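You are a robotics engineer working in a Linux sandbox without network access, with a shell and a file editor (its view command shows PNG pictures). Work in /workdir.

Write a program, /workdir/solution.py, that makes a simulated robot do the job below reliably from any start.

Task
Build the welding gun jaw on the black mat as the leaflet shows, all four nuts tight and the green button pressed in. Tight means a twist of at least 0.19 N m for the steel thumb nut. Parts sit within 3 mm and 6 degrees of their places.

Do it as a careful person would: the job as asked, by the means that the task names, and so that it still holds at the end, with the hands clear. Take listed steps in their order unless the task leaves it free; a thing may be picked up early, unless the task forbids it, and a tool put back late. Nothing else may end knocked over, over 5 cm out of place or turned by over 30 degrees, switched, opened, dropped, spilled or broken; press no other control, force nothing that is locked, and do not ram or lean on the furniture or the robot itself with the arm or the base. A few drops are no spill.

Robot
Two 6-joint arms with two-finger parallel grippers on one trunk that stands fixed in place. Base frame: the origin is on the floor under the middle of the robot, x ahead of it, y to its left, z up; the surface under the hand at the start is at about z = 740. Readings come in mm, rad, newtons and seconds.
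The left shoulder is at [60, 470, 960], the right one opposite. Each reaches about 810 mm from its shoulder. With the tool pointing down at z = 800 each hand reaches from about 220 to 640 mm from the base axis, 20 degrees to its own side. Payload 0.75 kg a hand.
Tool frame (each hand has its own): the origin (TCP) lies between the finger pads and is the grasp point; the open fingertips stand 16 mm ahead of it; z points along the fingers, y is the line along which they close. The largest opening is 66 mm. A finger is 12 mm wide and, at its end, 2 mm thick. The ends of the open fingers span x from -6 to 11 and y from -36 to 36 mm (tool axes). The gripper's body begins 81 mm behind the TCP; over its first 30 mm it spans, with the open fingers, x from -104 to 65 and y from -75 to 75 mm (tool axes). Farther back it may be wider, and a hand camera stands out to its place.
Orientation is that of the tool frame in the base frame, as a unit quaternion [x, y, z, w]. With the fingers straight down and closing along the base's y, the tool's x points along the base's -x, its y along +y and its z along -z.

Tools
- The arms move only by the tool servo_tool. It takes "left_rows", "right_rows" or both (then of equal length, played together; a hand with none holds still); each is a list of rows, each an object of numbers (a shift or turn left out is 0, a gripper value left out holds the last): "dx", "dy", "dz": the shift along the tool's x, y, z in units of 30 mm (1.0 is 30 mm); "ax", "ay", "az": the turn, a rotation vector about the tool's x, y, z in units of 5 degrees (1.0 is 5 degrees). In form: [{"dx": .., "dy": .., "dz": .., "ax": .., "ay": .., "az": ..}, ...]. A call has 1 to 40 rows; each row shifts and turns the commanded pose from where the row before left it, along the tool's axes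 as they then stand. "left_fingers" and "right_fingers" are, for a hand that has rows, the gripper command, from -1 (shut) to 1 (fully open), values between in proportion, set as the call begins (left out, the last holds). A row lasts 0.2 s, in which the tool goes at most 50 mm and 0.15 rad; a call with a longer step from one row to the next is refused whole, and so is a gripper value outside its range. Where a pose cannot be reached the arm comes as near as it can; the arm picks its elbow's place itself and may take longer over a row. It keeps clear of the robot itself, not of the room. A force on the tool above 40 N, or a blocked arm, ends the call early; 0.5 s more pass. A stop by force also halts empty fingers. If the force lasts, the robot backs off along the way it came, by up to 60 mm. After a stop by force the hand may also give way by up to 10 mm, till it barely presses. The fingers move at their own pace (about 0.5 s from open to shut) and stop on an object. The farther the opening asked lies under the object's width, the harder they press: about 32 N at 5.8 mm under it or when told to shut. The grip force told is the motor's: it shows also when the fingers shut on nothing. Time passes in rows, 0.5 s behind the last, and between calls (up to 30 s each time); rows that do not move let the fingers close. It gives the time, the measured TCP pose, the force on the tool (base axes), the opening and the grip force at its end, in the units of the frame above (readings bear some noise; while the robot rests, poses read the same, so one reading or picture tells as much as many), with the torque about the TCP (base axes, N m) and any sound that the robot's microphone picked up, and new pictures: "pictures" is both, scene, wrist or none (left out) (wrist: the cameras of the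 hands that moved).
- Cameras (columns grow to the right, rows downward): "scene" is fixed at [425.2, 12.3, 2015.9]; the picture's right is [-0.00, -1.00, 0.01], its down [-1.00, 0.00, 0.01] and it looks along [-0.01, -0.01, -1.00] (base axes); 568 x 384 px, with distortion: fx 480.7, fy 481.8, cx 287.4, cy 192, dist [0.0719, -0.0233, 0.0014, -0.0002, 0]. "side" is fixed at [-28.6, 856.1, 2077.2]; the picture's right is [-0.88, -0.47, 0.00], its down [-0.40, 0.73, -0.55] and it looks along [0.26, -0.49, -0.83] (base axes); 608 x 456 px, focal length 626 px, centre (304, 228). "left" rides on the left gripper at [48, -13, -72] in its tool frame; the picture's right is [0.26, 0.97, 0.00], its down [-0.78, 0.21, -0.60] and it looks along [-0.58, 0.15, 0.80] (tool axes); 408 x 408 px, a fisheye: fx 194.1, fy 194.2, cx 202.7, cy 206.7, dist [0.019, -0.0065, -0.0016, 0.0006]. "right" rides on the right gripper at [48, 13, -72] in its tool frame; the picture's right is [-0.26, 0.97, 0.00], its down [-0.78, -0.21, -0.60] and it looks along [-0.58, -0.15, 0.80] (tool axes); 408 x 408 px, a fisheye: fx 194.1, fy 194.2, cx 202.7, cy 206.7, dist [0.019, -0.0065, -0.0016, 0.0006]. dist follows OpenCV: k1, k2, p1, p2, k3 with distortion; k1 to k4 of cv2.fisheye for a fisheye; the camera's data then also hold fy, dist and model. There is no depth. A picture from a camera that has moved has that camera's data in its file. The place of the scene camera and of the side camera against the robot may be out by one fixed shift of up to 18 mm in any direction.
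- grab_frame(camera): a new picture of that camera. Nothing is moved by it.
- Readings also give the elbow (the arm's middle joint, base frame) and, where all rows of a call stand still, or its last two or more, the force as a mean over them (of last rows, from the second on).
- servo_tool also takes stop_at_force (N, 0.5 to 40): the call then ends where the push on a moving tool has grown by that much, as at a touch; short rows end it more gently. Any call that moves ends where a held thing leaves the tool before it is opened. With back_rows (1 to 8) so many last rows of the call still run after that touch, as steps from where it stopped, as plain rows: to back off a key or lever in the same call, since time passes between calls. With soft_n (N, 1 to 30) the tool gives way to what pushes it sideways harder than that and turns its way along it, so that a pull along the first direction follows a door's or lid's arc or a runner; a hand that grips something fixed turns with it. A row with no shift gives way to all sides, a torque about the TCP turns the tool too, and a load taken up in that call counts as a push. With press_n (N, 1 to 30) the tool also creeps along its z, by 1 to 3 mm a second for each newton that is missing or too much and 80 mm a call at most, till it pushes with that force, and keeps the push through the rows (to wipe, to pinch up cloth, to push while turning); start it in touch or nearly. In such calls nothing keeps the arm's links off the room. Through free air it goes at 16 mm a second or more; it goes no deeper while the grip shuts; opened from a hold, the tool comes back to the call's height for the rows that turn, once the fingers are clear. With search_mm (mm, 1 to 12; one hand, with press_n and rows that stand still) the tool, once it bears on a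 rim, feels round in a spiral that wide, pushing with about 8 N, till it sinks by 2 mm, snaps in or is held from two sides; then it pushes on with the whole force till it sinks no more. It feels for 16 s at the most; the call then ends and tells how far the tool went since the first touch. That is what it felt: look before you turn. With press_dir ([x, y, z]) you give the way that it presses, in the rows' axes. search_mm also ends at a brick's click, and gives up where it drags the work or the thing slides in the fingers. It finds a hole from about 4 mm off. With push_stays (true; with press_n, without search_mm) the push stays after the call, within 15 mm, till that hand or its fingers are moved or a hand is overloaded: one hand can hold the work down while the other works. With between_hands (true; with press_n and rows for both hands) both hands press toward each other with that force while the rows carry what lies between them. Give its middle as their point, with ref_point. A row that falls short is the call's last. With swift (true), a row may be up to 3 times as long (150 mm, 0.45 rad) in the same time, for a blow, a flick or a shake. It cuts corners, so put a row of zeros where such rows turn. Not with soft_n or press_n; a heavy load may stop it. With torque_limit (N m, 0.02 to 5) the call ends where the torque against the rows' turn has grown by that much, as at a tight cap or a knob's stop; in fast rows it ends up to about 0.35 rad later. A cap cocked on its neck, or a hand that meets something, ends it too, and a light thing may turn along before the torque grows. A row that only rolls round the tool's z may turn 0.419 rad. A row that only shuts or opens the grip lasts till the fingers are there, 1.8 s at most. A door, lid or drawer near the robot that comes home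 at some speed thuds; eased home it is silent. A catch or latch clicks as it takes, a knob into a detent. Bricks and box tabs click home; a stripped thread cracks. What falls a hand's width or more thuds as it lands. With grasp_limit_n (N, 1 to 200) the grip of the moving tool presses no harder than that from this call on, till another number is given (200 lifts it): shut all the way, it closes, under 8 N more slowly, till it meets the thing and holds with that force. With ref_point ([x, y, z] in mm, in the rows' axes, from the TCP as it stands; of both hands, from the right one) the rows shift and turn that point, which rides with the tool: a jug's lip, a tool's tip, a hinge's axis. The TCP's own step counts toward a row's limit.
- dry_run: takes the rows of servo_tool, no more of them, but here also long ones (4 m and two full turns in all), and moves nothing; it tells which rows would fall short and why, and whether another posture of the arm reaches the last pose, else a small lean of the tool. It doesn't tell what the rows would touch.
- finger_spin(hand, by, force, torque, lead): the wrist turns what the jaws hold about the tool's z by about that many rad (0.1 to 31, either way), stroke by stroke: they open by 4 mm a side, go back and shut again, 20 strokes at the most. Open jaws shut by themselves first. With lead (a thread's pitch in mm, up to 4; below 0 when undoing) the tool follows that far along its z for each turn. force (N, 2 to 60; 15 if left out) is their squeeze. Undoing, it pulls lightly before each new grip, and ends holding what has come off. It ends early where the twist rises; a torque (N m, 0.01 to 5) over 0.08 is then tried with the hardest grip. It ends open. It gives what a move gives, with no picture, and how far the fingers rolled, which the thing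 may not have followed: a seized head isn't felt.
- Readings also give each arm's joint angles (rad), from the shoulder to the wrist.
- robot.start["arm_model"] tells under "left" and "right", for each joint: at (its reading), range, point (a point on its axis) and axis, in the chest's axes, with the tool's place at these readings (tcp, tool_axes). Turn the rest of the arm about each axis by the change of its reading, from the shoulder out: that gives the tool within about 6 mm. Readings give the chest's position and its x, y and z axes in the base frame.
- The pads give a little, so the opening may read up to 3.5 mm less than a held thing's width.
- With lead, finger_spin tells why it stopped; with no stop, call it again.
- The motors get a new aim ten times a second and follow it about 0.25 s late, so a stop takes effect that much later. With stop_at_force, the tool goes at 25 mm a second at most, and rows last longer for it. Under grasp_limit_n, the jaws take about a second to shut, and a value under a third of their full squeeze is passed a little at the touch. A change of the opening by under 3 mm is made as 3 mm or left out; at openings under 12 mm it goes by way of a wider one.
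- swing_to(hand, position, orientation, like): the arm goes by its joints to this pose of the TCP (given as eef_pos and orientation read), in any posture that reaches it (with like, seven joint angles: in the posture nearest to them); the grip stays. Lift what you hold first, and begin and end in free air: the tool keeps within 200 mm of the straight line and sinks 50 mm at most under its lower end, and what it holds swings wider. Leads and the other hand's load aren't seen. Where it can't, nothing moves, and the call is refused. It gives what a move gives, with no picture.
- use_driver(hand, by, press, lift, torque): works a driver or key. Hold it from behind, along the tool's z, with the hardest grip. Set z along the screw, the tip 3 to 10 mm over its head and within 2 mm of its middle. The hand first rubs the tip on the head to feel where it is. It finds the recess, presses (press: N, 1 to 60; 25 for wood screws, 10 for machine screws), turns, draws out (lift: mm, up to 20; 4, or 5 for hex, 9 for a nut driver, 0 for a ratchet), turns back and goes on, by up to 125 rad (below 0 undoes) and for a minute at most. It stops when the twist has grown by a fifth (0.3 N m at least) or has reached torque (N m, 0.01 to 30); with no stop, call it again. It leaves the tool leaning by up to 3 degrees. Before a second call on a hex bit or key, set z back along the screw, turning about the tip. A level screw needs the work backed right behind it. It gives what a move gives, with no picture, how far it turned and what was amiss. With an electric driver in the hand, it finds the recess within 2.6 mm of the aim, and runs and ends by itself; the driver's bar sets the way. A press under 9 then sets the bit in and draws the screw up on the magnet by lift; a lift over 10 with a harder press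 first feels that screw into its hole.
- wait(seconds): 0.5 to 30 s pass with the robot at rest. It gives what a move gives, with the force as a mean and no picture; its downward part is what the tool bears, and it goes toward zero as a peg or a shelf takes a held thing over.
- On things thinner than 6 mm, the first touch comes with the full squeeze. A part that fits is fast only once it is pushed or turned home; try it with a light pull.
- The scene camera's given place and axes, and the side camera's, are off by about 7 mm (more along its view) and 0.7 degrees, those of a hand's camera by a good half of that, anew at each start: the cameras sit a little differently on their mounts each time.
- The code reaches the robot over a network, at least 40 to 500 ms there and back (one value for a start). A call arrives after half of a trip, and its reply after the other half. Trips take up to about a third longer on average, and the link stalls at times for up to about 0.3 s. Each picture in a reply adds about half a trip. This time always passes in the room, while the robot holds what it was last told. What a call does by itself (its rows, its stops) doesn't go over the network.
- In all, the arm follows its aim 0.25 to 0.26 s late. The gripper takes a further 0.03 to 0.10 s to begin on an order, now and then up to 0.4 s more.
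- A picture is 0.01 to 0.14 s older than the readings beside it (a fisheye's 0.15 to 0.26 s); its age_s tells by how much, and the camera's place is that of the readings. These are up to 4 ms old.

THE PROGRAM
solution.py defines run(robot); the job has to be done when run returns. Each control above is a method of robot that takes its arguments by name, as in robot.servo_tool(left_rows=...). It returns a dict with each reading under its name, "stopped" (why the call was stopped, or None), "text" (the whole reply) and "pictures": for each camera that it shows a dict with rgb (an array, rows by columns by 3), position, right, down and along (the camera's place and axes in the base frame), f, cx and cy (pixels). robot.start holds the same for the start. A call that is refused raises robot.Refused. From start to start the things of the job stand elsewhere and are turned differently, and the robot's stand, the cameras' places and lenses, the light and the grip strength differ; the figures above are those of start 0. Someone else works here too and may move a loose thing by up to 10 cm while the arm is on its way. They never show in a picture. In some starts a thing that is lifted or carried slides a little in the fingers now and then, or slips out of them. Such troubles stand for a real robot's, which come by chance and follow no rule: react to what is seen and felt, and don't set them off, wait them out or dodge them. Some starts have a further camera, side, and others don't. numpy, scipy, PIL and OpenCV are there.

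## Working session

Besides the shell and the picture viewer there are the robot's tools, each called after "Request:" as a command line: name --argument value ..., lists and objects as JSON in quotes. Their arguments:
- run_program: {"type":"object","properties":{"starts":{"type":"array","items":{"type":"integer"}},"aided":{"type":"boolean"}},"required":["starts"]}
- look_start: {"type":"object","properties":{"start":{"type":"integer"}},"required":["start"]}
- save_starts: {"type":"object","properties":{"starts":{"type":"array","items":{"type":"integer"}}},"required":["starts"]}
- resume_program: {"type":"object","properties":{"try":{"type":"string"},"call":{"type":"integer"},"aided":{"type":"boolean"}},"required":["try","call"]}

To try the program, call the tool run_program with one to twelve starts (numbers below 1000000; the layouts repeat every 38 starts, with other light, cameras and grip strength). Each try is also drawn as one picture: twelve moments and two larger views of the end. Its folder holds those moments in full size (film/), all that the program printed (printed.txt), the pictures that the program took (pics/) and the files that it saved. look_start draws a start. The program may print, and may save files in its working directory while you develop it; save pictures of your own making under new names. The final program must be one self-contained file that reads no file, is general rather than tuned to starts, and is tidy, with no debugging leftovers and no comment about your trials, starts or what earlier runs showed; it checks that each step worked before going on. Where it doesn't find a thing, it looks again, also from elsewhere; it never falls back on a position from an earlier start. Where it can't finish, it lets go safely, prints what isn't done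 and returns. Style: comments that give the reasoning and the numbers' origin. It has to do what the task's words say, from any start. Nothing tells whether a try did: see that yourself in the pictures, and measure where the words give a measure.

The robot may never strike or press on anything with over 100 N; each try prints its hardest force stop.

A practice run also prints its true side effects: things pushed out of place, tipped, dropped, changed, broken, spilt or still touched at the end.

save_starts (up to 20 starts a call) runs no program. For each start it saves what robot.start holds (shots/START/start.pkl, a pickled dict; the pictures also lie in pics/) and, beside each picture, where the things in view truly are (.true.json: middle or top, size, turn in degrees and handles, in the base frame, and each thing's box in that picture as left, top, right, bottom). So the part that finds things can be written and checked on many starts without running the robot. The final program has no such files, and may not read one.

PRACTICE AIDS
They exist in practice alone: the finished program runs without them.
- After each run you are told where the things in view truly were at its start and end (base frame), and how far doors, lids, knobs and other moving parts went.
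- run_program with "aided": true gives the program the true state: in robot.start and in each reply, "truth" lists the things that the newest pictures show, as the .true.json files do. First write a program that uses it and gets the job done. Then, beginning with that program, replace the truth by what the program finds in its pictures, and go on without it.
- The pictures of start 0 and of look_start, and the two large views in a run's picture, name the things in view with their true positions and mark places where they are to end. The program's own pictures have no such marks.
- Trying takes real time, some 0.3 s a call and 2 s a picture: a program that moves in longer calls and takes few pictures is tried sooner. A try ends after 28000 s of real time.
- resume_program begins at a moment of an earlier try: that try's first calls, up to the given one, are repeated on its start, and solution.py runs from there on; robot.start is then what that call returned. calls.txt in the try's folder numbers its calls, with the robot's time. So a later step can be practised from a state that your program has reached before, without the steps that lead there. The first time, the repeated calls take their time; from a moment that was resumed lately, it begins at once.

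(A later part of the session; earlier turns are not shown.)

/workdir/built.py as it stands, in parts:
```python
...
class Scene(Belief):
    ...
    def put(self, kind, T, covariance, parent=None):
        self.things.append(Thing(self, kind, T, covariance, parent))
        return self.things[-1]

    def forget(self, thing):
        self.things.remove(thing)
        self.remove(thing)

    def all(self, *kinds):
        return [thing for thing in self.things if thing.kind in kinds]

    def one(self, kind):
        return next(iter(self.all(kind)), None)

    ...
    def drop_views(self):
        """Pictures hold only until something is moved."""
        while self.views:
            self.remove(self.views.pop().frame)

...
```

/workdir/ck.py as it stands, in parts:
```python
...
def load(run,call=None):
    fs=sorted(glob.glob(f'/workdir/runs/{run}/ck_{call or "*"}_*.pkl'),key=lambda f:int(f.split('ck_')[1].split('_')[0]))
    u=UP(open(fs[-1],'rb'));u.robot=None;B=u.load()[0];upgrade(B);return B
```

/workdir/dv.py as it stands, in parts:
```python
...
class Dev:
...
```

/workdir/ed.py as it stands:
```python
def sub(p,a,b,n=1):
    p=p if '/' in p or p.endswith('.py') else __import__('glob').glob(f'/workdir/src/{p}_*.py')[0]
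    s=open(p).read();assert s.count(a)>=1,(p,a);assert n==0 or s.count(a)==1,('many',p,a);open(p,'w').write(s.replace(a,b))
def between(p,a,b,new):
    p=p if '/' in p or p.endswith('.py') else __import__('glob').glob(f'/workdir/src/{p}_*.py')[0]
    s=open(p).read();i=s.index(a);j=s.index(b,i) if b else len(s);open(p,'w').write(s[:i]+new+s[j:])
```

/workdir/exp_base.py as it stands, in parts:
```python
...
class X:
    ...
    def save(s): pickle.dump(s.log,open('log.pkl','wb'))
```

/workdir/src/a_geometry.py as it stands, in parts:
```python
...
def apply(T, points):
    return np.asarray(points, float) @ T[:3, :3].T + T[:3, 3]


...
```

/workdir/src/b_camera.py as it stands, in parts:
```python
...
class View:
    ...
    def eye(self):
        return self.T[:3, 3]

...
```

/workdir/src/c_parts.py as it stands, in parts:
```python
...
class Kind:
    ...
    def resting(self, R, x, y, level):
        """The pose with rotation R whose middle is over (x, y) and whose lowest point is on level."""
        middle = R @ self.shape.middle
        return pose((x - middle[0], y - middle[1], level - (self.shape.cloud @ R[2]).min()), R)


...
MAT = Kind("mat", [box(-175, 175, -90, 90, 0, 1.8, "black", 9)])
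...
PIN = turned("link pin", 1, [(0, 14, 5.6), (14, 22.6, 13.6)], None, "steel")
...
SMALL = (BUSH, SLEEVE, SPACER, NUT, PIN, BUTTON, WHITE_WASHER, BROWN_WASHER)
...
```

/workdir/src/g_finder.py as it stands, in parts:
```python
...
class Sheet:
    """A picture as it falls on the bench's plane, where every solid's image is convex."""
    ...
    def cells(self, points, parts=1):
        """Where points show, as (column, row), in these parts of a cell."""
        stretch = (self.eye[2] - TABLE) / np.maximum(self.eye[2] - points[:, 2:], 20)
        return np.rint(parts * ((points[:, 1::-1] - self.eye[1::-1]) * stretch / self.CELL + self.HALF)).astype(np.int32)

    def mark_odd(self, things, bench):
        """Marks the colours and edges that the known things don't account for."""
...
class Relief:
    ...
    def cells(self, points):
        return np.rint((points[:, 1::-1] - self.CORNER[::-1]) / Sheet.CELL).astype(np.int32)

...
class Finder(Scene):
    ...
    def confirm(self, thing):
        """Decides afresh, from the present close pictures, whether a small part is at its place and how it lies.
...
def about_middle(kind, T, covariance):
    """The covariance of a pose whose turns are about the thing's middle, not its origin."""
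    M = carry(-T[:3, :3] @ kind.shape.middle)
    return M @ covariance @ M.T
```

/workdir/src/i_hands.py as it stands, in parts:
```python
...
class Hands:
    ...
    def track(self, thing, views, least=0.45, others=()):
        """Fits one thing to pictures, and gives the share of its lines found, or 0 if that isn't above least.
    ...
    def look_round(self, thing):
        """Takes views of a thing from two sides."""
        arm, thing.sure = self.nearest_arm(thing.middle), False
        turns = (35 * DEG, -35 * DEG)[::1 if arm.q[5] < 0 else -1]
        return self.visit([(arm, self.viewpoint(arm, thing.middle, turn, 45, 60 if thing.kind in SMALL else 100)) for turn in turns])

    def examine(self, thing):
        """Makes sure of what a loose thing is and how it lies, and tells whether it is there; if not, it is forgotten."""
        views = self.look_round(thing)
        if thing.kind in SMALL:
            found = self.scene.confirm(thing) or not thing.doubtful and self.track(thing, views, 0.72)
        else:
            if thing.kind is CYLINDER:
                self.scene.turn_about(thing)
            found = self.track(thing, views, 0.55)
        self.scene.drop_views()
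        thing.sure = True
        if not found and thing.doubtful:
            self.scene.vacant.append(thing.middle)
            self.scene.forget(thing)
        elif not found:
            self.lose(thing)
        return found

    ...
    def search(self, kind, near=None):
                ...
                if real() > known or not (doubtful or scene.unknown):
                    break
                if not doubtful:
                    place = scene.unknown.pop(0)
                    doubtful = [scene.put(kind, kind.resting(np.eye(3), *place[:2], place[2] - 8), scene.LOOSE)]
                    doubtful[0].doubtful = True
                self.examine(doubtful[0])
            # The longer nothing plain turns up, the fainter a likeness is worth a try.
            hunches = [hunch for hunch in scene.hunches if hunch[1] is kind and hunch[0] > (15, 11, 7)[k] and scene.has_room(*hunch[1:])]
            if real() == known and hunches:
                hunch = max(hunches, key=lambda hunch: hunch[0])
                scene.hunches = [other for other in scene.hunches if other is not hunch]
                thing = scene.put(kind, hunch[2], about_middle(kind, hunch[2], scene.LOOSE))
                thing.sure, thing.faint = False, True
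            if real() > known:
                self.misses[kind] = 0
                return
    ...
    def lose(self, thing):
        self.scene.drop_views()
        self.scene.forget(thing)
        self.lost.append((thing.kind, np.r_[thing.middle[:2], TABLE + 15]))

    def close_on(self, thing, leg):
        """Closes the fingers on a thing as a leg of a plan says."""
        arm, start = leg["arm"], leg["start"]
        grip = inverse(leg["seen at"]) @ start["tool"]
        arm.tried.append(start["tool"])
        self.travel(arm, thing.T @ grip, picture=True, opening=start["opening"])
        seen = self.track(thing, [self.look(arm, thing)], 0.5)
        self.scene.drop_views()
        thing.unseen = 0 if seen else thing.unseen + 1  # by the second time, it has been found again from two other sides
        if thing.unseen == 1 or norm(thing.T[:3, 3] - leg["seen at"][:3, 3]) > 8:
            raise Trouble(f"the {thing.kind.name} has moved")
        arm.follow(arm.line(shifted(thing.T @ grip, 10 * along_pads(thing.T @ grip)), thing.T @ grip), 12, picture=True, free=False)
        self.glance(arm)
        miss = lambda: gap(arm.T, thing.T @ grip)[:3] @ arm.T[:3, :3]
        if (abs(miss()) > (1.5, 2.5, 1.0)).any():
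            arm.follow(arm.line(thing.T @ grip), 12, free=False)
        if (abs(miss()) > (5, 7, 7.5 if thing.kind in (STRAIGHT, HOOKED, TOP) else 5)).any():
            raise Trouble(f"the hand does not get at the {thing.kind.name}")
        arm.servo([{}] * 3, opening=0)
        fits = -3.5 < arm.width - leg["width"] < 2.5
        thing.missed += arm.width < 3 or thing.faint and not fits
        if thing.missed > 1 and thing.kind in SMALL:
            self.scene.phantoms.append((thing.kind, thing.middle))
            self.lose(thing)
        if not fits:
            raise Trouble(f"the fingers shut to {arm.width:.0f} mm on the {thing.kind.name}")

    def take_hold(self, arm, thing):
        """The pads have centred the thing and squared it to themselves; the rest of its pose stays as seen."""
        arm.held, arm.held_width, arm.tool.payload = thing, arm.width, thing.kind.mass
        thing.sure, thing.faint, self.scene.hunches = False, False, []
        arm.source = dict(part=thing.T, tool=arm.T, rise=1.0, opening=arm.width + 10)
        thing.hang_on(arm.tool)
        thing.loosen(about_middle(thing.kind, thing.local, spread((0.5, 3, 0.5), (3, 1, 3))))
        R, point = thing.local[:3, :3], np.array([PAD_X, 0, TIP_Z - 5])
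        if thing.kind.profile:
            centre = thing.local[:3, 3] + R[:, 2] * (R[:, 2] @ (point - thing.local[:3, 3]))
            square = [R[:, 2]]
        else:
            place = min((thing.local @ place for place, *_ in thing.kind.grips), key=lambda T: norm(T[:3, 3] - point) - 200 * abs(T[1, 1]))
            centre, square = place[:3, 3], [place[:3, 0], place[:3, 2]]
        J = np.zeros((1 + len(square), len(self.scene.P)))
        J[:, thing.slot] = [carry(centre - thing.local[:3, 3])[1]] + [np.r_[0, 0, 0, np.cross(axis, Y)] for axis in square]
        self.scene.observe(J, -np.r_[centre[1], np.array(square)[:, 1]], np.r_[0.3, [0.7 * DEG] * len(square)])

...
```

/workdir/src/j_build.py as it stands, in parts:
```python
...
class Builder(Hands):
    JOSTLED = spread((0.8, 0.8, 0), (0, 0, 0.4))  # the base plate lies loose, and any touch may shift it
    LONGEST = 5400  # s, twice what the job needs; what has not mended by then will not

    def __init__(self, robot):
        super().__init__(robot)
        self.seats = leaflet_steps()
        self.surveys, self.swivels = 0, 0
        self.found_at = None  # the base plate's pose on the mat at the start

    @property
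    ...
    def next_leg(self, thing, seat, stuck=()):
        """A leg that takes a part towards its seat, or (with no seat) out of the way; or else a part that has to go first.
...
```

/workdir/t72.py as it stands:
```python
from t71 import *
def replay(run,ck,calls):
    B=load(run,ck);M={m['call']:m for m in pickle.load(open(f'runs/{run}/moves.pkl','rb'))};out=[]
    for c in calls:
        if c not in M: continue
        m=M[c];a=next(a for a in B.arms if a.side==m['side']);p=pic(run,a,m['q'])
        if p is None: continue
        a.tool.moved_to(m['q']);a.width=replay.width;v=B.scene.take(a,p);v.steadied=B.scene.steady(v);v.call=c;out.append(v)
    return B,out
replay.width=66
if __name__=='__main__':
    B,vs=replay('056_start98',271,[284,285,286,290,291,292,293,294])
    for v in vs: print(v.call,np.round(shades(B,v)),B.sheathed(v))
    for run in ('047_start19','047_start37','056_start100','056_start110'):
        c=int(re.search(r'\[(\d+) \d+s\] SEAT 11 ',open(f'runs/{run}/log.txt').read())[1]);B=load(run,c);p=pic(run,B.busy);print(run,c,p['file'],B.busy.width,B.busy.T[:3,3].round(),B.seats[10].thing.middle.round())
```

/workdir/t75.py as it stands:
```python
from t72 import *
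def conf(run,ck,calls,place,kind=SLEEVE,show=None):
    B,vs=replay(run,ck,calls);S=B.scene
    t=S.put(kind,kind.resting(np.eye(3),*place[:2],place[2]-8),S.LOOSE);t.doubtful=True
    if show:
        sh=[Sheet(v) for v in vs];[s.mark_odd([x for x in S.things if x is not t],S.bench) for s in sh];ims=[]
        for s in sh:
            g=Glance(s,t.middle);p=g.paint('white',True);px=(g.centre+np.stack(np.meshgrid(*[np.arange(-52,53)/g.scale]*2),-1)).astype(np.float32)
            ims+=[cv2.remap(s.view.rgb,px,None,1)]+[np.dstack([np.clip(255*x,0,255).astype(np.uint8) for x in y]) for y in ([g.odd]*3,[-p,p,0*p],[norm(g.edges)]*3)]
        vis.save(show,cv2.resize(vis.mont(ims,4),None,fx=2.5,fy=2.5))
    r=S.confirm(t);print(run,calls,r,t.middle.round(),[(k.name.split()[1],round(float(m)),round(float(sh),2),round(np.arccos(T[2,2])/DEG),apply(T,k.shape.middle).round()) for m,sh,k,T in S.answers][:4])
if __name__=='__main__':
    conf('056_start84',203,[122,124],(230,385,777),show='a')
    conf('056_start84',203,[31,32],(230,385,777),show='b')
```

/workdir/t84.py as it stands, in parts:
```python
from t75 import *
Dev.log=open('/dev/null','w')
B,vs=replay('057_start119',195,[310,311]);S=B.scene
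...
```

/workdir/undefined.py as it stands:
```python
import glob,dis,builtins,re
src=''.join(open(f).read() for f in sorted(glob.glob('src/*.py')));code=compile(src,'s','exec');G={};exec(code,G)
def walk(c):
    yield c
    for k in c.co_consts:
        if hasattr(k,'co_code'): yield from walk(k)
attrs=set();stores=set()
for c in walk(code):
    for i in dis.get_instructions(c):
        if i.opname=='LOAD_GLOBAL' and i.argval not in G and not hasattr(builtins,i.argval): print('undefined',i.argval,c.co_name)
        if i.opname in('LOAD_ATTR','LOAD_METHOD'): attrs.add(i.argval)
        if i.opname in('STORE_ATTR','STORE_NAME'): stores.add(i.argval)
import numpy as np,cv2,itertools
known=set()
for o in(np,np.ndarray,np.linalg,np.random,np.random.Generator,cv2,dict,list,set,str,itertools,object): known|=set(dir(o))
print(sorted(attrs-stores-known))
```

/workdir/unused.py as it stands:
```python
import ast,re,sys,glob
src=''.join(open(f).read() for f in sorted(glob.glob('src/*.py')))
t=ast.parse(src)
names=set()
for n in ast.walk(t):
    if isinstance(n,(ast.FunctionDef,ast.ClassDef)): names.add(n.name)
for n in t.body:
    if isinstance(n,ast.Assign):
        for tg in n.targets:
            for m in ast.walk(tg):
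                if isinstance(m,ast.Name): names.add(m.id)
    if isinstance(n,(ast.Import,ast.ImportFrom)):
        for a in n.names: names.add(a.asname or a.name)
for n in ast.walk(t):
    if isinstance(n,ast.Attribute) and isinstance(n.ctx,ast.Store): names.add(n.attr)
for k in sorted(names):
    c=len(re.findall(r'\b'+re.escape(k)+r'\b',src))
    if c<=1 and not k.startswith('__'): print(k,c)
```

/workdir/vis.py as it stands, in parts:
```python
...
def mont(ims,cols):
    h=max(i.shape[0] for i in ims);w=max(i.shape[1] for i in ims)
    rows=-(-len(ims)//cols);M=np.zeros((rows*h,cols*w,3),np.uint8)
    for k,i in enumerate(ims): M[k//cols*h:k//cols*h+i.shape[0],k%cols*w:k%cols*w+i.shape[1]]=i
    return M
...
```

```bash
cd /workdir && cat > p17.py <<'EOF'
from ed import *
sub('i','''        fits = -3.5 < arm.width - leg["width"] < 2.5
        thing.missed += arm.width < 3 or thing.faint and not fits
        if thing.missed > 1 and thing.kind in SMALL:
            self.scene.phantoms.append((thing.kind, thing.middle))
            self.lose(thing)
        if not fits:
''','''        thing.missed += arm.width < 3
        if not -3.5 < arm.width - leg["width"] < 2.5:
''')
sub('i','''        views = self.look_round(thing)
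        if thing.kind in SMALL:
            found =''','''        thing.missed += thing.faint  # any try that doesn't get hold of it speaks against it
        if thing.kind in SMALL and thing.missed > (3 if thing.faint else 1):
            self.scene.phantoms.append((thing.kind, thing.middle))
            self.lose(thing)
            return False
        views = self.look_round(thing)
        if thing.kind in SMALL:
            found =''')
sub('i','''        thing.sure, thing.faint, self.scene.hunches = False, False, []
''','''        thing.sure, thing.faint, thing.missed, self.scene.hunches = False, False, 0, []
''')
sub('i','(15, 11, 7)[k]','(16, 13, 8)[k]')
sub('j','LONGEST = 5400  # s, twice what the job needs; what has not mended by then will not','LONGEST = 5000  # s, twice what the job needs; what has not mended by then will not')
EOF
python3 p17.py; python3 undefined.py; python3 unused.py; cat > t85.py <<'EOF'
from t75 import *
for calls in ([33,34],):
    B,vs=replay('057_start121',207,calls);S=B.scene
    for t in S.all(PIN): S.forget(t)
    t=S.put(PIN,PIN.resting(np.eye(3),490,233,741),S.LOOSE);t.doubtful=True
    print(S.confirm(t),[(round(w),k.name) for w,k,_ in S.hunches]);S.forget(t)
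    w,k,T=max((h for h in S.hunches if h[1] is PIN),key=lambda h:h[0])
    t=S.put(k,T,about_middle(k,T,S.LOOSE));t.sure,t.faint=False,True
    print(S.confirm(t),t.middle,t.T[:3,2],B.track(t,vs,0.3));S.drop_views()
    leg,h=B.next_leg(t,B.seats[11]);print(h,leg and (leg['arm'].side,leg['cost']))
EOF
python3 t85.py; ls shots | tr '\n' ' '; python3 - <<'EOF'
import json,glob
for f in glob.glob('/workdir/shots/7/**/*scene*.true.json',recursive=True)[:1]:
    d=json.load(open(f)); 
    for t in (d if isinstance(d,list) else d.get('things',d)):
        if 'pin' in json.dumps(t): print(t)
EOF
```

```text
['Refused', 'servo_tool', 'start', 'stop', 'swing_to']
[0 0s]   confirm link pin False [490. 233. 752.] [('pin', 31, 0.54, 66), ('pin', 30, 0.54, 66), ('nut', 27, 0.25, 51), ('nut', 26, 0.3, 114), ('nut', 24, 0.25, 57), ('pin', 19, 0.41, 89)] cpu0.6
False [(16, 'link pin'), (16, 'link pin')]
[0 0s]   confirm link pin True [490. 230. 747.] [('pin', 32, 0.53, 66), ('pin', 31, 0.54, 67), ('nut', 26, 0.24, 57), ('nut', 22, 0.24, 42), ('nut', 20, 0.28, 104), ('pin', 20, 0.42, 89)] cpu0.6
[0 0s]    track link pin 0.00
True [490.05 230.   747.09] [-0.05 -0.91  0.41] 0
[0 0s]   plan left g0 cost 3.61 tilt 24 q6 18 open 21 rise 0.0  -> GOAL [606.  51. 758.] tilt 53 q6 89 open 30 rise 1.8  cpu0.1
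[0 0s]   plan left g0 cost 3.61 tilt 24 q6 18 open 21 rise 0.0  -> GOAL [606.  51. 758.] tilt 53 q6 89 open 30 rise 1.8  cpu0.4
None ('left', np.float64(3.6131547054596695))
0 1 10 11 12 13 14 15 16 17 18 19 2 20 21 22 23 24 25 26 27 28 29 3 30 31 32 33 34 35 36 37 4 5 6 7 8 9 {'name': 'steel link pin', 'centre': [489.0, 229.0, 747.0], 'size': [14.0, 14.0, 23.0], 'yaw': 173.0, 'tilt': 68, 'foot_top_z': [735.0, 759.0], 'box': [279, 228, 286, 236]}
```

```bash
cd /workdir && head -c 1500 runs/057_start122/calls.txt; echo; ls runs/057_start122/pics | head -8; ls runs/057_start122/pics | wc -l; cat runs/057_start122/pics/$(ls runs/057_start122/pics | grep json | sed -n 8p); cat src/k_main.py; cat x4.py; (python3 sim.py 0 7 29 > sim1.log 2>&1; tail -5 sim1.log | cut -c1-250)
```

```text
1 2.2 s swing_to
2 4.7 s swing_to
3 7.0 s servo_tool
4 10.1 s servo_tool
5 13.6 s servo_tool
6 17.1 s servo_tool
7 20.3 s servo_tool
8 22.6 s servo_tool
9 25.7 s servo_tool
10 28.5 s servo_tool
11 31.8 s servo_tool
12 35.4 s servo_tool
13 41.3 s servo_tool
14 43.9 s servo_tool
15 47.8 s servo_tool
16 50.3 s servo_tool
17 54.3 s servo_tool
18 56.9 s swing_to
19 59.6 s servo_tool
20 63.2 s servo_tool
21 66.7 s servo_tool
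22 69.0 s servo_tool
23 71.8 s servo_tool
24 75.1 s servo_tool
25 80.1 s servo_tool
26 82.6 s servo_tool
27 86.5 s servo_tool
28 89.2 s swing_to
29 125.2 s servo_tool
30 129.0 s servo_tool
31 134.0 s servo_tool
32 137.8 s servo_tool
33 144.8 s servo_tool
34 153.6 s servo_tool
35 154.7 s servo_tool
36 161.4 s servo_tool
37 165.2 s servo_tool
38 169.1 s servo_tool
39 171.2 s servo_tool
40 172.8 s servo_tool
41 175.3 s servo_tool
42 176.4 s servo_tool
43 177.8 s servo_tool
44 178.7 s swing_to
45 180.6 s servo_tool
46 184.0 s servo_tool
47 187.8 s servo_tool
48 193.4 s servo_tool
49 196.6 s servo_tool
50 199.6 s servo_tool
51 202.4 s servo_tool
52 206.2 s servo_tool
53 209.5 s servo_tool
54 213.3 s servo_tool
55 216.3 s servo_tool
56 218.3 s servo_tool
57 220.0 s servo_tool
58 222.1 s servo_tool
59 227.1 s servo_tool
60 228.5 s servo_tool
61 230.2 s servo_tool
62 232.4 s servo_tool
63 234.4 s servo_tool
64 236.4 s servo_tool
65 238.2 s servo_tool
66 239.8 s servo_tool
67 241.6 s servo_tool
68 246.8 s servo_tool
69 250.7 s servo_tool
70 254.5 s servo_tool
71 256.6 s
000_left.json
000_left.png
000_right.json
000_right.png
000_scene.json
000_scene.png
000_side.json
000_side.png
762
{"position": [320.4, 210.2, 953.8], "right": [0.2225, 0.9749, 0.0017], "down": [0.7811, -0.1793, 0.5982], "along": [0.5835, -0.1317, -0.8013], "f": 194.1, "cx": 202.7, "cy": 206.7, "fy": 194.2, "dist": [0.019, -0.0065, -0.0016, 0.0006], "model": "fisheye", "age_s": 0.187}

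def run(robot):
    builder = Builder(robot)
    try:
        builder.build()
    except Exception as error:  # whatever it was, the hand must not stay in the work
        builder.upset = True
        print("Giving up:", error)
    builder.leave()
    undone = builder.undone()
    print("Not done: " + ", ".join(undone) if undone else "The jaw is built, its nuts are tight and the button is in.")
spy(Builder,'square_up',lambda s,r,dt:(say('  SQUARE',r,'lever',apply(s.scene.one(HOOKED).local,(0,50,6)),'yaw',round(heading(s.scene.one(HOOKED).local)/DEG,1),'cyl',s.scene.one(CYLINDER) and round(heading(s.scene.one(CYLINDER).local)/DEG,1)),truths(s,names='hooked'),truths(s,names='cylinder')))
def main(robot):
    B=start(robot);t=time.process_time()
    try: B.build()
    except Trouble as e: B.upset=True;say('GAVE UP',e);print('gave up',e);checkpoint(B,'fail')
    B.lost=[];B.leave();say('DONE',B.undone(),'cpu',time.process_time()-t);print('end',round(Dev.t),B.undone()[:3],[round(s.twist,2) for s in B.seats[15:19]])
7 [461 217] 4str:via room:pin slide-45,45,0l 5arm:clear nut 8str:via 9cyl:via 11pin:via 12pla:viag1.5 15nut:via,l37 17nut:arc105 19s
29 [453 -95] 0bus:via 3was:via room:button room:spacer slide-56,-117,12r 6arm:via 7was:via 10spa:via 12pla:via 14was:viag1.5 15nut:via,r37 16nut:via 17nut:via 18nut:via,arc105 19but:via 34s
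```

```bash
cd /workdir && sed -n 368,384p runs/057_start121/log.txt | cut -c1-260; echo; grep -n "TROUBLE\|confirm thumb\|SEAT 1[5-9]" runs/057_start150/log.txt | cut -c1-170 | sed -n '/SEAT 17/,$p' | head -70
```

```text
[318 1130s]   plan left g3 cost 1.04 tilt 7 q6 -8 open 40 rise 0.0  -> GOAL [382.  60. 759.] tilt 7 q6 -8 open 40 rise 0.0  cpu0.1
[319 1133s]    o224 l 0.82 s1.3 n10 F[ 4.18 -5.16 -1.5 ] w65.9 z826 cpu0.1
[320 1137s]    o225 l 0.84 s1.5 n9 F[ 1.9  -2.83 -1.52] w65.9 z826 cpu0.0
[320 1137s]   confirm thumb nut True [382.  60. 767.] [('nut', 54, 0.64, 1), ('nut', 42, 0.51, 18), ('nut', 40, 0.44, 49), ('nut', 36, 0.42, 178)] cpu0.7
[320 1137s]   plan left g0 cost 1.12 tilt 1 q6 -6 open 40 rise 0.0  -> GOAL [400. 540. 740.] tilt 0 q6 -3 open 40 rise 0.0  cpu0.9
[321 1141s]    o226 l 0.80 s1.3 n8 F[-3.88  4.27  0.5 ] w39.9 z813 cpu0.1
[321 1141s]    track thumb nut 0.70
[322 1144s]    o227 l 0.79 s1.4 n8 F[0.35 0.02 1.62] w39.9 z778 cpu0.1
[323 1145s]   hold w23.5 mid [ 4.56 -0.01 11.71] left 29.5
[324 1147s]    o228 l 0.85 s2.5 n7 F[-0.59  0.13 -2.98] w23.5 z810 cpu0.1
[324 1147s]   plan left g4 cost 1.09  -> GOAL [400. 540. 740.] tilt 0 q6 -3 open 40 rise 0.0  cpu0.0
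[325 1150s]    REPLY servo_tool stopped in row 6 (left hand): the held thing left the tool; the commanded pose is now the measured one stopped in row 6 (left hand): the held thing left the tool; the commanded pose is now the measured one
[325 1150s]   TROUBLE the left hand was stopped: stopped in row 6 (left hand): the held thing left the tool; the commanded pose is now the measured one
[329 1155s]    o229 l 0.79 s1.8 n10 F[-0.25  0.82 -2.66] w33.0 z881 cpu0.1
[330 1158s]    o230 l 0.76 s0.8 n4 F[-5.03  3.73 -0.07] w66.0 z875 cpu0.0
[331 1162s]    o231 l 0.83 s1.3 n4 F[ 1.69 -1.15  0.77] w66.0 z872 cpu0.0
[331 1162s]   WORK at [469.7 210.4] -99.1 cpu0.2

704:[637 2051s] SEAT 17 thumb nut wall 2730 cpu 130
707:[642 2070s]   confirm thumb nut True [275. 263. 753.] [('nut', 67, 0.68, 91), ('nut', 46, 0.43, 57), ('nut', 46, 0.43, 178), ('nut', 39, 0.39, 0)] cpu0.3
727:[657 2125s] SEAT 17 thumb nut wall 2811 cpu 132
733:[662 2144s]   TROUBLE the thumb nut does not sit right
740:[670 2162s]   confirm thumb nut False [ 444. -119.  805.] [] cpu0.2
750:[677 2196s]   confirm thumb nut False [370.  45. 754.] [('pin', 4, 0.13, 76), ('pin', 3, 0.2, 69), ('spacer', -4, 0.34, 58), ('nut', -8, 0.29, 122)] cpu0.7
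753:[679 2206s]   confirm thumb nut False [ 362. -218.  748.] [('pin', 4, 0.19, 90)] cpu0.6
756:[681 2213s]   confirm thumb nut False [ 362. -158.  748.] [('pin', 7, 0.18, 91)] cpu0.6
759:[683 2219s]   confirm thumb nut False [ 364. -132.  748.] [('pin', 10, 0.17, 89)] cpu0.6
762:[685 2227s]   confirm thumb nut False [ 538. -272.  748.] [('nut', -5, 0.31, 55), ('nut', -12, 0.37, 125)] cpu0.8
765:[687 2235s]   confirm thumb nut False [364. -78. 748.] [('pin', 9, 0.15, 81), ('pin', 9, 0.17, 90)] cpu0.7
768:[689 2244s]   confirm thumb nut False [ 540. -120.  748.] [('nut', -5, 0.25, 123)] cpu0.8
771:[691 2251s]   confirm thumb nut False [ 540. -144.  748.] [('nut', -6, 0.24, 123)] cpu0.9
806:[731 2420s]   confirm thumb nut False [ 653. -255.  751.] [] cpu0.2
809:[733 2429s]   confirm thumb nut False [ 362. -250.  748.] [('pin', 2, 0.17, 90)] cpu0.6
812:[735 2438s]   confirm thumb nut False [ 538. -210.  748.] [('nut', 0, 0.26, 54)] cpu0.8
815:[737 2446s]   confirm thumb nut False [ 446. -254.  766.] [('spacer', 7, 0.29, 60), ('pin', 4, 0.47, 34), ('spacer', -1, 0.34, 34)] cpu0.9
818:[739 2456s]   confirm thumb nut False [366.  18. 748.] [('pin', 6, 0.17, 78), ('spacer', -5, 0.4, 56)] cpu0.9
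821:[743 2474s]   confirm thumb nut False [542.  38. 748.] [('nut', -7, 0.25, 55)] cpu0.7
824:[745 2480s]   confirm thumb nut False [542.  12. 748.] [('nut', -3, 0.26, 54)] cpu0.6
827:[749 2497s]   confirm thumb nut False [542. -88. 748.] [('spacer', 5, 0.51, 71), ('pin', 3, 0.16, 118)] cpu0.4
830:[751 2504s]   confirm thumb nut False [542. -40. 748.] [('pin', 13, 0.17, 54), ('nut', 11, 0.17, 50), ('pin', 11, 0.17, 121), ('spacer', 10, 0.68, 71), ('pin', 9, 0.3
833:[755 2520s]   confirm thumb nut False [428. 176. 756.] [('pin', 6, 0.4, 123), ('pin', 4, 0.44, 146), ('pin', 2, 0.39, 38), ('pin', -1, 0.24, 180)] cpu1.1
836:[757 2527s]   confirm thumb nut False [518. 224. 756.] [] cpu0.8
839:[759 2535s]   confirm thumb nut False [426. 250. 756.] [] cpu1.1
842:[763 2552s]   confirm thumb nut False [542. -14. 748.] [('spacer', 12, 0.63, 69), ('nut', 3, 0.57, 69), ('nut', -1, 0.48, 111)] cpu0.6
845:[767 2568s]   confirm thumb nut False [528. 148. 756.] [] cpu0.8
848:[771 2585s]   confirm thumb nut False [ 480. -178.  776.] [('washer', -2, 0.62, 61)] cpu0.3
851:[775 2600s]   confirm thumb nut False [518. 300. 756.] [('pin', -4, 0.23, 96)] cpu0.9
854:[779 2616s]   confirm thumb nut False [524. -46. 786.] [('spacer', -27, 0.32, 50)] cpu0.9
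857:[781 2628s]   confirm thumb nut False [ 334. -426.  748.] [('pin', 3, 0.49, 57)] cpu0.7
860:[783 2643s]   confirm thumb nut False [202.  34. 748.] [] cpu0.3
863:[787 2660s]   confirm thumb nut False [476. 210. 756.] [] cpu0.9
890:[817 2797s]   confirm thumb nut False [ 323. -488.  752.] [] cpu0.7
893:[819 2805s]   confirm thumb nut False [ 360. -266.  748.] [('nut', -3, 0.33, 125)] cpu0.7
896:[821 2812s]   confirm thumb nut False [ 362. -174.  748.] [('pin', 8, 0.17, 88)] cpu0.7
899:[823 2819s]   confirm thumb nut False [ 360. -234.  748.] [('pin', 2, 0.17, 92)] cpu0.7
902:[825 2828s]   confirm thumb nut False [ 538. -168.  756.] [('washer', -14, 0.41, 58)] cpu1.0
905:[827 2836s]   confirm thumb nut False [ 542. -106.  748.] [('nut', 3, 0.27, 56)] cpu0.6
908:[829 2844s]   confirm thumb nut False [ 504. -244.  776.] [] cpu0.9
911:[831 2852s]   confirm thumb nut False [ 398. -120.  756.] [] cpu0.2
912:[831 2852s]   TROUBLE the thumb nut was not found
919:[841 2880s]   confirm thumb nut True [319. 340. 749.] [('nut', 112, 0.75, 1), ('nut', 81, 0.53, 44), ('nut', 69, 0.44, 180), ('nut', 65, 0.49, 78)] cpu0.3
932:[851 2908s]   confirm thumb nut True [291.   9. 748.] [('nut', 115, 0.76, 0), ('nut', 107, 0.58, 179), ('nut', 85, 0.55, 43), ('nut', 71, 0.53, 73)] cpu0.4
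955:[867 2955s] SEAT 17 thumb nut wall 3483 cpu 217
1006:[918 3170s] SEAT 18 thumb nut wall 3924 cpu 219
1010:[921 3178s]   confirm thumb nut False [476. -72. 748.] [] cpu0.1
1013:[923 3184s]   confirm thumb nut False [444.  32. 776.] [] cpu0.1
1016:[925 3193s]   confirm thumb nut False [ 418. -222.  786.] [('washer', 13, 0.66, 63)] cpu0.5
1019:[927 3200s]   confirm thumb nut False [ 402. -152.  796.] [] cpu0.2
1022:[931 3216s]   confirm thumb nut False [374. 146. 756.] [] cpu0.7
1025:[933 3224s]   confirm thumb nut False [474. 148. 756.] [] cpu0.7
1028:[937 3238s]   confirm thumb nut False [ 294. -480.  748.] [('nut', 19, 0.33, 67), ('pin', 12, 0.42, 95), ('pin', 10, 0.51, 109)] cpu0.7
1031:[939 3250s]   confirm thumb nut False [468. -26. 756.] [] cpu0.1
1066:[977 3406s]   confirm thumb nut True [ 468. -240.  755.] [('nut', 38, 0.48, 157), ('nut', 37, 0.77, 91), ('nut', 32, 0.7, 82), ('pin', 28, 0.59, 27), ('nut', 27, 0.4
1070:[979 3412s]   confirm thumb nut True [ 469. -237.  756.] [('pin', 26, 0.46, 1), ('nut', 26, 0.51, 153), ('nut', 24, 0.61, 78), ('pin', 23, 0.58, 26), ('nut', 19, 0.5
1077:[980 3420s]   TROUBLE the thumb nut has moved
1084:[988 3440s]   confirm thumb nut True [ 469. -236.  755.] [('nut', 32, 0.46, 159), ('pin', 29, 0.59, 1), ('nut', 25, 0.61, 88), ('pin', 24, 0.64, 24), ('nut', 22, 0.4
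1090:[991 3449s]   TROUBLE the hand does not get at the thumb nut
1097:[999 3472s]   confirm thumb nut True [ 477. -235.  752.] [('nut', 29, 0.49, 56), ('nut', 29, 0.45, 158), ('pin', 29, 0.61, 31), ('pin', 26, 0.54, 0), ('nut', 21, 0.4
1102:[1000 3478s]   TROUBLE the thumb nut has moved
1109:[1008 3497s]   confirm thumb nut True [ 471. -235.  754.] [('nut', 39, 0.47, 156), ('pin', 31, 0.6, 34), ('nut', 30, 0.44, 56), ('pin', 28, 0.53, 2), ('nut', 27, 0.5
1114:[1009 3506s]   TROUBLE the thumb nut has moved
1121:[1017 3528s]   confirm thumb nut True [ 470. -238.  755.] [('nut', 39, 0.76, 89), ('pin', 27, 0.62, 27), ('nut', 27, 0.43, 55), ('pin', 23, 0.58, 1), ('nut', 23, 0.4
1134:[1028 3568s] SEAT 18 thumb nut wall 4219 cpu 261
```

```bash
cd /workdir && cat src/e_arm.py
```

```text
# ----------------------------------------------------------------------------------------------
# The arms. Link lengths and ranges are those of robot.start["arm_model"].
# ----------------------------------------------------------------------------------------------
ELBOW = np.array([59.55, 0, 300])
UPPER_ARM, KINK, FOREARM, HAND = norm(ELBOW), np.arctan2(ELBOW[0], ELBOW[2]), 300.0, 199.8
# A little inside the ranges, and away from a straight elbow or wrist, where rows fall short.
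LOWEST = np.array([-170, -95, 11.2 + 19, -120, 14, -168]) * DEG
HIGHEST = np.array([170, 66, 165, 120, 121, 168]) * DEG
OPEN = 66.0
DOWN = np.diag([-1.0, 1, -1])


class Trouble(Exception):
    """A step has not worked; whoever catches this looks again."""


def quaternion_to_matrix(q):
    q = unit(q) * np.sign(q[3] or 1)
    return rot(unit(q[:3]) * 2 * np.arctan2(norm(q[:3]), q[3]))


def matrix_to_quaternion(R):
    v = rotvec(R)
    return [*(unit(v) * np.sin(norm(v) / 2)), np.cos(norm(v) / 2)]


class Tool(Frame):
    """Where a tool truly is, given its joint readings.

    The readings miss the truth by six joint offsets, four joints' sag under gravity and a shifted,
    tilted shoulder mount. What these leave (about 1 mm) is this frame's own error, which holds
    nearby and fades as the arm moves on.
    """
    LOCAL = spread(0.9, 0.22)

    class Errors:
        def __init__(self, belief):
            self.values = np.zeros(16)
            belief.add(self, np.diag(np.r_[np.array([1.8, 1.8, 1.8, 2.5, 2, 2, 0.5, 0.5, 0.5, 0.5]) * DEG, 3, 3, 3, [0.4 * DEG] * 3] ** 2))

        def absorb(self, step):
            self.values += step

    def __init__(self, belief, shoulder, q):
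        super().__init__(belief, None, self.LOCAL)
        self.shoulder, self.q, self.rest, self.errors = shoulder, q, np.zeros(6), self.Errors(belief)
        self.payload = 0.0  # kg between the fingers
        self.absorb(np.zeros(6))

    def chain(self, q):
        """The pose that joint angles q give a flawless arm, and each joint's place and axis."""
        waist = rot(Z * q[0])
        upper = waist @ rot(Y * q[1])
        lower = upper @ rot(Y * q[2])
        rolled = lower @ rot(Z * q[3])
        R = rolled @ rot(Y * q[4]) @ rot(Z * q[5])
        elbow = self.shoulder + upper @ ELBOW
        wrist = elbow + FOREARM * lower[:, 2]
        return (pose(wrist + HAND * R[:, 2], R), np.array([self.shoulder, self.shoulder, elbow, wrist, wrist, wrist]),
                np.array([Z, waist[:, 1], upper[:, 1], lower[:, 2], rolled[:, 1], R[:, 2]]))

    def solve(self, T):
        """The flawless arm's joint angles for one or many poses, elbow up (straight if out of reach)."""
        x, y, z = np.moveaxis(T[..., :3, 3] - HAND * T[..., :3, 2] - self.shoulder, -1, 0)
        bend = np.arccos(np.clip((x * x + y * y + z * z - UPPER_ARM ** 2 - FOREARM ** 2) / (2 * UPPER_ARM * FOREARM), -1, 1))
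        waist = np.arctan2(y, x)
        pitch = np.arctan2(np.hypot(x, y), z) - np.arctan2(FOREARM * np.sin(bend), UPPER_ARM + FOREARM * np.cos(bend)) + bend
        side = np.stack([-np.sin(waist), np.cos(waist), 0 * waist], -1)
        ahead = np.stack([np.cos(waist) * np.sin(pitch), np.sin(waist) * np.sin(pitch), np.cos(pitch)], -1)
        M = np.stack([np.cross(side, ahead), side, ahead], -2) @ T[..., :3, :3]
        return np.stack([waist, pitch - bend - KINK, bend + KINK, np.arctan2(M[..., 1, 2], M[..., 0, 2]),
                         np.arccos(np.clip(M[..., 2, 2], -1, 1)), np.arctan2(M[..., 2, 1], -M[..., 2, 0])], -1)

    def loads(self, q, links=1.0):
        """Gravity's torque (N m) on each joint, from the payload and about 0.8, 0.8 and 1 kg in the three links."""
        T, places, axes = self.chain(q)
        centres = np.array([(places[1] + places[2]) / 2, (places[2] + places[3]) / 2, (places[3] + T[:3, 3]) / 2, T[:3, 3]])
        masses = np.c_[links * np.array([[0, 0, 0], [0.8, 0.8, 1], [0, 0.8, 1], [0, 0, 1], [0, 0, 1], [0, 0, 0]]), np.full(6, self.payload)]
        moments = masses @ centres - masses.sum(1, keepdims=True) * places
        return 9.8e-3 * (moments[:, 0] * axes[:, 1] - moments[:, 1] * axes[:, 0])

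    def strain(self, T, payload):
        """The shoulder's entry of loads() at one or many poses."""
        waist, pitch = np.moveaxis(self.solve(T)[..., :2], -1, 0)
        tip, along = (v[..., 0] * np.cos(waist) + v[..., 1] * np.sin(waist) for v in (T[..., :3, 3] - self.shoulder, T[..., :3, 2]))
        return 9.8e-3 * (0.8 * UPPER_ARM * np.sin(pitch + KINK) + 0.9 * (tip - HAND * along) + (0.5 + payload) * tip)

    def bent(self, q):
        return self.errors.values[:6] + np.r_[0, self.errors.values[6:10], 0] * self.loads(q)

    def mount(self):
        return nudged(pose(self.shoulder), self.errors.values[10:]) @ pose(-self.shoulder)

    def truly(self, q):
        return nudged(self.mount() @ self.chain(q + self.bent(q))[0], self.rest)

    def readings_for(self, T):
        """The joint readings at which the tool is truly at T."""
        q = self.solve(inverse(self.mount()) @ nudged(T, -self.rest))
        return q - self.bent(q)

    def slack(self, T):
        """How far (rad) the joints stay inside their working ranges at one or many poses; below 0 is out of reach."""
        q = self.solve(inverse(self.mount()) @ T)
        read = q - self.bent(self.q)
        return np.minimum(np.minimum(read - LOWEST, HIGHEST - read).min(-1), q[..., 2] - LOWEST[2])

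    def absorb(self, step):
        self.rest = self.rest + step
        self.known = None

    @property
    def T(self):
        if self.known is None:
            self.known = self.truly(self.q)
        return self.known

    def slopes(self):
        J = super().slopes()
        T, places, axes = self.chain(self.q + self.bent(self.q))
        joints = np.c_[np.cross(axes, T[:3, 3] - places), axes].T
        J[:, self.errors.slot] = np.c_[joints, (joints * self.loads(self.q))[:, 1:5], carry(T[:3, 3] - self.shoulder)]
        return J

    def moved_to(self, q):
        way = norm(q - self.q)
        if way > 1e-4:
            stays = np.exp(-way / (30 * DEG))
            J = np.zeros((6, len(self.belief.P)))
            J[:, self.slot] = stays * np.eye(6)
            self.belief.replace(self, J)
            # The second term is the encoders' step of 0.088 degrees.
            self.loosen((1 - stays ** 2) * self.LOCAL + spread(0.2, 0.04))
            self.q, self.rest, self.known = q, stays * self.rest, None


class Arm:
    """Moves one hand to true poses, allowing for the joints' friction."""
    HEAVY = 11.4  # N m on the shoulder, by Tool.loads; a little above that its motor can hold the arm out, but not raise it

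    def __init__(self, robot, belief, side):
        self.robot, self.side = robot, side
        self.sign = 1 if side == "left" else -1
        start = robot.start
        self.tool = Tool(belief, np.array([60.0, 470 * self.sign, 960]), self.angles(start))
        told = pose(start[side + "_eef_pos"], quaternion_to_matrix(start[side + "_orientation"]))
        self.lens_box = inverse(told) @ View(start["pictures"][side]).told
        self.camera = Frame(belief, self.lens_box, spread((3.2, 2.5, 3.8), 0.35), self.tool)
        self.wood, self.calibrated = None, False  # the bench's colour in this camera; whether its mount is known
        self.aim = None  # the commanded pose, while it is known
        self.learned, self.droop = np.zeros((2, 6)), np.zeros(6)
        self.lean = np.zeros(6)  # which way each joint was last drawn
        self.held, self.held_width, self.source = None, 0.0, None  # the part in the fingers, its width, and where it lay
        self.tried = []  # the tool's poses in earlier attempts at the present step
        self.heavy = self.HEAVY  # less, once this shoulder has been found to stall
        self.snapped = False  # whether the present part has been heard to snap in
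        self.read(start)

    def angles(self, reply):
        q = np.array(reply[self.side + "_joint angles"])[[0, 1, 3, 4, 5, 6]]
        return q * [-self.sign, 1, 1, -self.sign, 1, -self.sign]

    def read(self, reply):
        self.reply = reply
        self.tool.moved_to(self.angles(reply))
        self.width = reply[self.side + "_width"]
        self.force = np.array(reply.get(self.side + "_mean force") or reply[self.side + "_force"])
        if reply.get("stopped"):
            self.aim = None
        return reply

    @property
    def T(self):
        return self.tool.T

    @property
    def q(self):
        return self.tool.q

    def radial(self, place):
        """The level direction from the shoulder to a place."""
        return unit((place - self.tool.shoulder) * (1, 1, 0))

    def within_reach(self, T):
        """T, drawn towards the shoulder as far as the elbow needs it."""
        for _ in range(150):
            if self.tool.solve(inverse(self.tool.mount()) @ T)[2] > LOWEST[2]:
                break
            T = shifted(T, -1.2 * self.radial(T[:3, 3] - HAND * T[:3, 2]))
        return T

    def barred(self, T, points):
        """How much higher each of the gripper's points at T would have to be for the robot to let it go there.

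        It keeps its hands off its own platform by the joints' readings, however far off those are. The bounds are
        dry_run's (x 183, z 838) and the further margin that a moving arm keeps.
        """
        if points[:, 0].min() > 240:
            return -np.inf
        read = apply(self.tool.chain(self.tool.readings_for(T))[0] @ inverse(T), points)
        return np.where(read[:, 0] < 184, 845 - read[:, 2], -np.inf)

    def by_wrist(self, T, point):
        """The small motion (up or down, and a turn about point) after which T needs only the wrist's joints to move.

        They have far less friction than the shoulder and the elbow.
        """
        present, wanted = (U[:3, 3] - HAND * U[:3, 2] - point for U in (self.T, T))
        rise = (present[2] - np.sqrt(wanted @ wanted - present[:2] @ present[:2])) * Z
        return pose(point + rise, turn_onto(wanted, present - rise)) @ pose(-point)

    def pieces(self, opening):
        """The gripper's shapes with their poses in the tool frame."""
        return [(FINGERS[s], pose((0, s * opening / 2, 0))) for s in (1, -1)] + [(BODY, np.eye(4)), (LENS_BOX, self.lens_box)]

    def play(self, q):
        """Reading minus command of each joint while its angle rises (row 0) or falls (row 1).

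        Friction holds a joint anywhere between the two, and grows with the load that it lifts.
        """
        load = self.tool.loads(q)
        rising = [-0.12, 0.22, -0.1, -0.13, -0.12, -0.2]
        falling = [0.18, 0.55 + 0.24 * load[1], 0.8, 0.13, 0.25, 0.2]
        # The motors allow for the links' weight, but not for the payload's.
        yielding = self.tool.loads(q, 0) * (0, 0.2, 0.4, 0.6, 0.6, 0)
        return (np.array([rising, falling]) + yielding) * DEG + self.learned + self.droop

    def command_for(self, q, before):
        """The commanded joint angles that draw the joints from before to q.

        A joint that hardly has to move keeps its side of the play, since crossing it jolts the arm.
        """
        rising, falling = self.play(q)
        self.lean = np.clip(self.lean + (q - before) / (0.05 * DEG), -1, 1)
        return q - (rising + falling) / 2 - self.lean * (rising - falling) / 2

    def learn(self, q, before):
        """After a free move from before towards q: mends the play of the joints that have moved, or should have."""
        miss = np.clip(self.q - q, -0.8 * DEG, 0.8 * DEG) * (abs(self.lean) == 1) * (np.maximum(abs(self.q - before), abs(q - before)) > 0.15 * DEG)
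        self.learned[(self.lean < 0).astype(int), range(6)] += 0.2 * miss
        self.droop += 0.3 * miss

    def rows(self, q, before, pace):
        """Rows that draw the joints from before to q, at most pace mm or pace / 300 rad each."""
        spare = self.heavy - self.tool.loads(q)[1]
        if q[1] < before[1] and spare < 0.8:  # the shoulder has little left to speed up with
            pace = min(pace, 5 + 12 * max(spare, 0))
        step, rows = gap(self.aim, self.tool.chain(self.command_for(q, before))[0]), []
        count = int(max(norm(step[:3]) / pace, norm(step[3:]) / min(pace / 300, 0.14))) + 1
        for _ in range(count):
            R = self.aim[:3, :3]
            rows.append(dict(zip(("dx", "dy", "dz", "ax", "ay", "az"), map(float, np.r_[step[:3] / 30 @ R, step[3:] / (5 * DEG) @ R] / count))))
            self.aim = nudged(self.aim, step / count)
        return rows

    @property
    def emptied(self):
        """Whether what the fingers held has got out of them."""
        return self.held is not None and self.width < self.held_width - 3.5

    def order(self, control, **arguments):
        try:
            reply = self.read(control(**arguments))
        except self.robot.Refused as refusal:
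            self.aim = None
            raise Trouble(f"the {self.side} arm refused: {refusal}")
        self.snapped |= "snap" in reply["text"]
        load = self.tool.loads(self.q)[1]
        if "blocked" in (reply["stopped"] or "") and load > self.heavy - 0.8:
            self.heavy = max(min(self.heavy, load) - 0.6, self.HEAVY - 1.8)
        return reply

    def servo(self, rows, opening=None, **options):
        if opening is not None:
            options[self.side + "_fingers"] = float(np.clip(2 * opening / OPEN - 1, -1, 1))
        return self.order(self.robot.servo_tool, **{self.side + "_rows": rows}, **options)

    def push(self, force):
        """Presses straight down for two seconds, which leaves the command unknown."""
        self.aim = None
        return self.servo([{}] * 10, press_n=force, press_dir=list(map(float, -self.T[2, :3])))

    def swing(self, q):
        """Goes to joint readings q by an absolute order, which also makes the command known again.

        Over many rows it strays from the reckoned one, so what has been learned of a shift of the whole play is void.
        """
        self.learned, self.droop = self.learned - self.learned.mean(0), np.zeros(6)
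        q = self.command_for(q, self.q)
        aim = self.tool.chain(q)[0]
        like = np.insert(q * [-self.sign, 1, 1, -self.sign, 1, -self.sign], 2, 0)
        self.aim = aim
        self.order(self.robot.swing_to, hand=self.side, position=list(map(float, aim[:3, 3])),
                   orientation=list(map(float, matrix_to_quaternion(aim[:3, :3]))), like=list(map(float, like)))
        if self.aim is None:
            raise Trouble(f"the {self.side} hand was stopped: {self.reply['stopped']}")

    def follow(self, path, pace=45, picture=False, free=True, **options):
        """Follows a path of joint readings; free says that nothing will touch the hand on the way."""
        if self.aim is None:  # after a stop the command is unknown by as much as the joints' play
            self.lean = np.zeros(6)
            try:
                self.swing(self.q)
            except Trouble:  # as right beside the robot's own platform; then the readings have to do
                self.aim = self.tool.chain(self.q)[0]
        start = self.q
        rows = [row for q, before in zip(path, [start] + list(path)) for row in self.rows(q, before, pace)]
        rows += [{}] * (2 if picture else 1)  # a fisheye's picture is up to 0.26 s old
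        while rows:
            call, rows = rows[:40], rows[40:]
            reply = self.servo(call, pictures="wrist" if picture and not rows else "none", **options)
            if reply["stopped"] and "torque_limit" in options and "torque" in reply["stopped"]:
                break
            if reply["stopped"]:
                raise Trouble(f"the {self.side} hand was stopped: {reply['stopped']}")
        if self.emptied:
            raise Trouble(f"the {self.held.kind.name} has slipped out")
        if free and len(path):
            # Friction leaves the tool 5 mm off at most; if it is held back by more, the robot has changed the command.
            if norm(gap(self.tool.truly(path[-1]), self.T)[:3]) < 10:
                self.learn(path[-1], start)
            else:
                self.aim = None
        return reply

    def line(self, *poses, step=20.0):
        """Joint readings along straight ways through these true poses, at most step mm apart."""
        path = []
        for T, U in zip((self.T,) + poses, poses):
            way = gap(T, U)
            count = int(max(norm(way[:3]) / step, norm(way[3:]) / max(step / 200, 0.05))) + 1
            path += [self.tool.readings_for(self.within_reach(nudged(T, way * (k + 1) / count))) for k in range(count)]
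        return path
```

```bash
cd /workdir && ls runs/057_start150 | grep ck_ | tr '\n' ' '; sed -n 740,750p runs/057_start150/log.txt | cut -c1-200; cat > t86.py <<'EOF'
from t75 import *
Dev.log=open('/dev/null','w')
B,vs=replay('057_start150',657,range(671,676));S=B.scene
m=S.one(MAT);print(m.T.round(2),m.sure,len(vs))
sh=[Sheet(v) for v in vs];[s.mark_odd(S.things,S.bench) for s in sh]
ims=[]
for s in sh[:4]:
    im=s.rgb.copy();cv2.polylines(im,[s.cells(apply(m.T,np.array([[-175,-90,1.8],[175,-90,1.8],[175,90,1.8],[-175,90,1.8]])))],True,(255,0,0),1)
    ims+=[im,np.dstack([np.clip(255*s.odd*s.weight,0,255).astype(np.uint8)]*3)]
vis.save('a',vis.mont(ims,4))
EOF
python3 t86.py; python3 - <<'EOF'
import json,glob
for f in glob.glob('/workdir/shots/36/**/*scene*.true.json',recursive=True)[:1]:
    d=json.load(open(f)); 
    for t in (d if isinstance(d,list) else d.get('things',d)):
        if 'mat' in json.dumps(t): print(t)
EOF
```

```text
ck_1028_3568.4.pkl ck_1043_3633.9.pkl ck_128_502.9.pkl ck_148_554.6.pkl ck_165_614.2.pkl ck_193_694.7.pkl ck_209_737.5.pkl ck_225_778.0.pkl ck_255_874.4.pkl ck_282_961.1.pkl ck_297_1007.8.pkl ck_336_1125.1.pkl ck_351_1172.9.pkl ck_391_1292.5.pkl ck_392_1293.7.pkl ck_414_1363.6.pkl ck_415_1364.8.pkl ck_431_1406.5.pkl ck_446_1442.9.pkl ck_468_1521.6.pkl ck_540_1748.2.pkl ck_567_1823.8.pkl ck_637_2051.2.pkl ck_657_2125.3.pkl ck_867_2954.8.pkl ck_918_3170.5.pkl ck_95_395.6.pkl [670 2162s]   confirm thumb nut False [ 444. -119.  805.] [] cpu0.2
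[670 2162s]    track thumb nut 0.00
[670 2162s]   SEARCH thumb nut [ 443.84 -119.3   755.  ]
[671 2166s]    o379 r 0.72 s2.8 n4 F[ 4.8   3.68 -0.83] w66.0 z882 cpu0.0
[672 2169s]    o380 r 0.79 s2.2 n6 F[ 0.98  1.29 -0.56] w66.0 z875 cpu0.1
[673 2172s]    o381 r 0.78 s1.4 n6 F[-4.86 -4.65 -0.03] w66.0 z881 cpu0.1
[674 2175s]    o382 r 0.75 s1.7 n9 F[-2.77 -3.58  0.02] w66.0 z879 cpu0.1
[675 2179s]    o383 r 0.74 s1.5 n6 F[-0.6  -0.03 -2.45] w66.0 z881 cpu0.1
[676 2192s]    o384 r 0.65 s1.7 n9 F[-1.06 -2.45  1.1 ] w66.0 z846 cpu0.1
[677 2196s]    o385 r 0.75 s3.1 n7 F[-0.87 -1.43  0.86] w66.0 z817 cpu0.1
[677 2196s]   confirm thumb nut False [370.  45. 754.] [('pin', 4, 0.13, 76), ('pin', 3, 0.2, 69), ('spacer', -4, 0.34, 58), ('nut', -8, 0.29, 122)] cpu0.7
[[   0.02   -1.      0.    443.57]
 [   1.      0.02   -0.   -111.67]
 [   0.      0.      1.    740.18]
 [   0.      0.      0.      1.  ]] True 5
```

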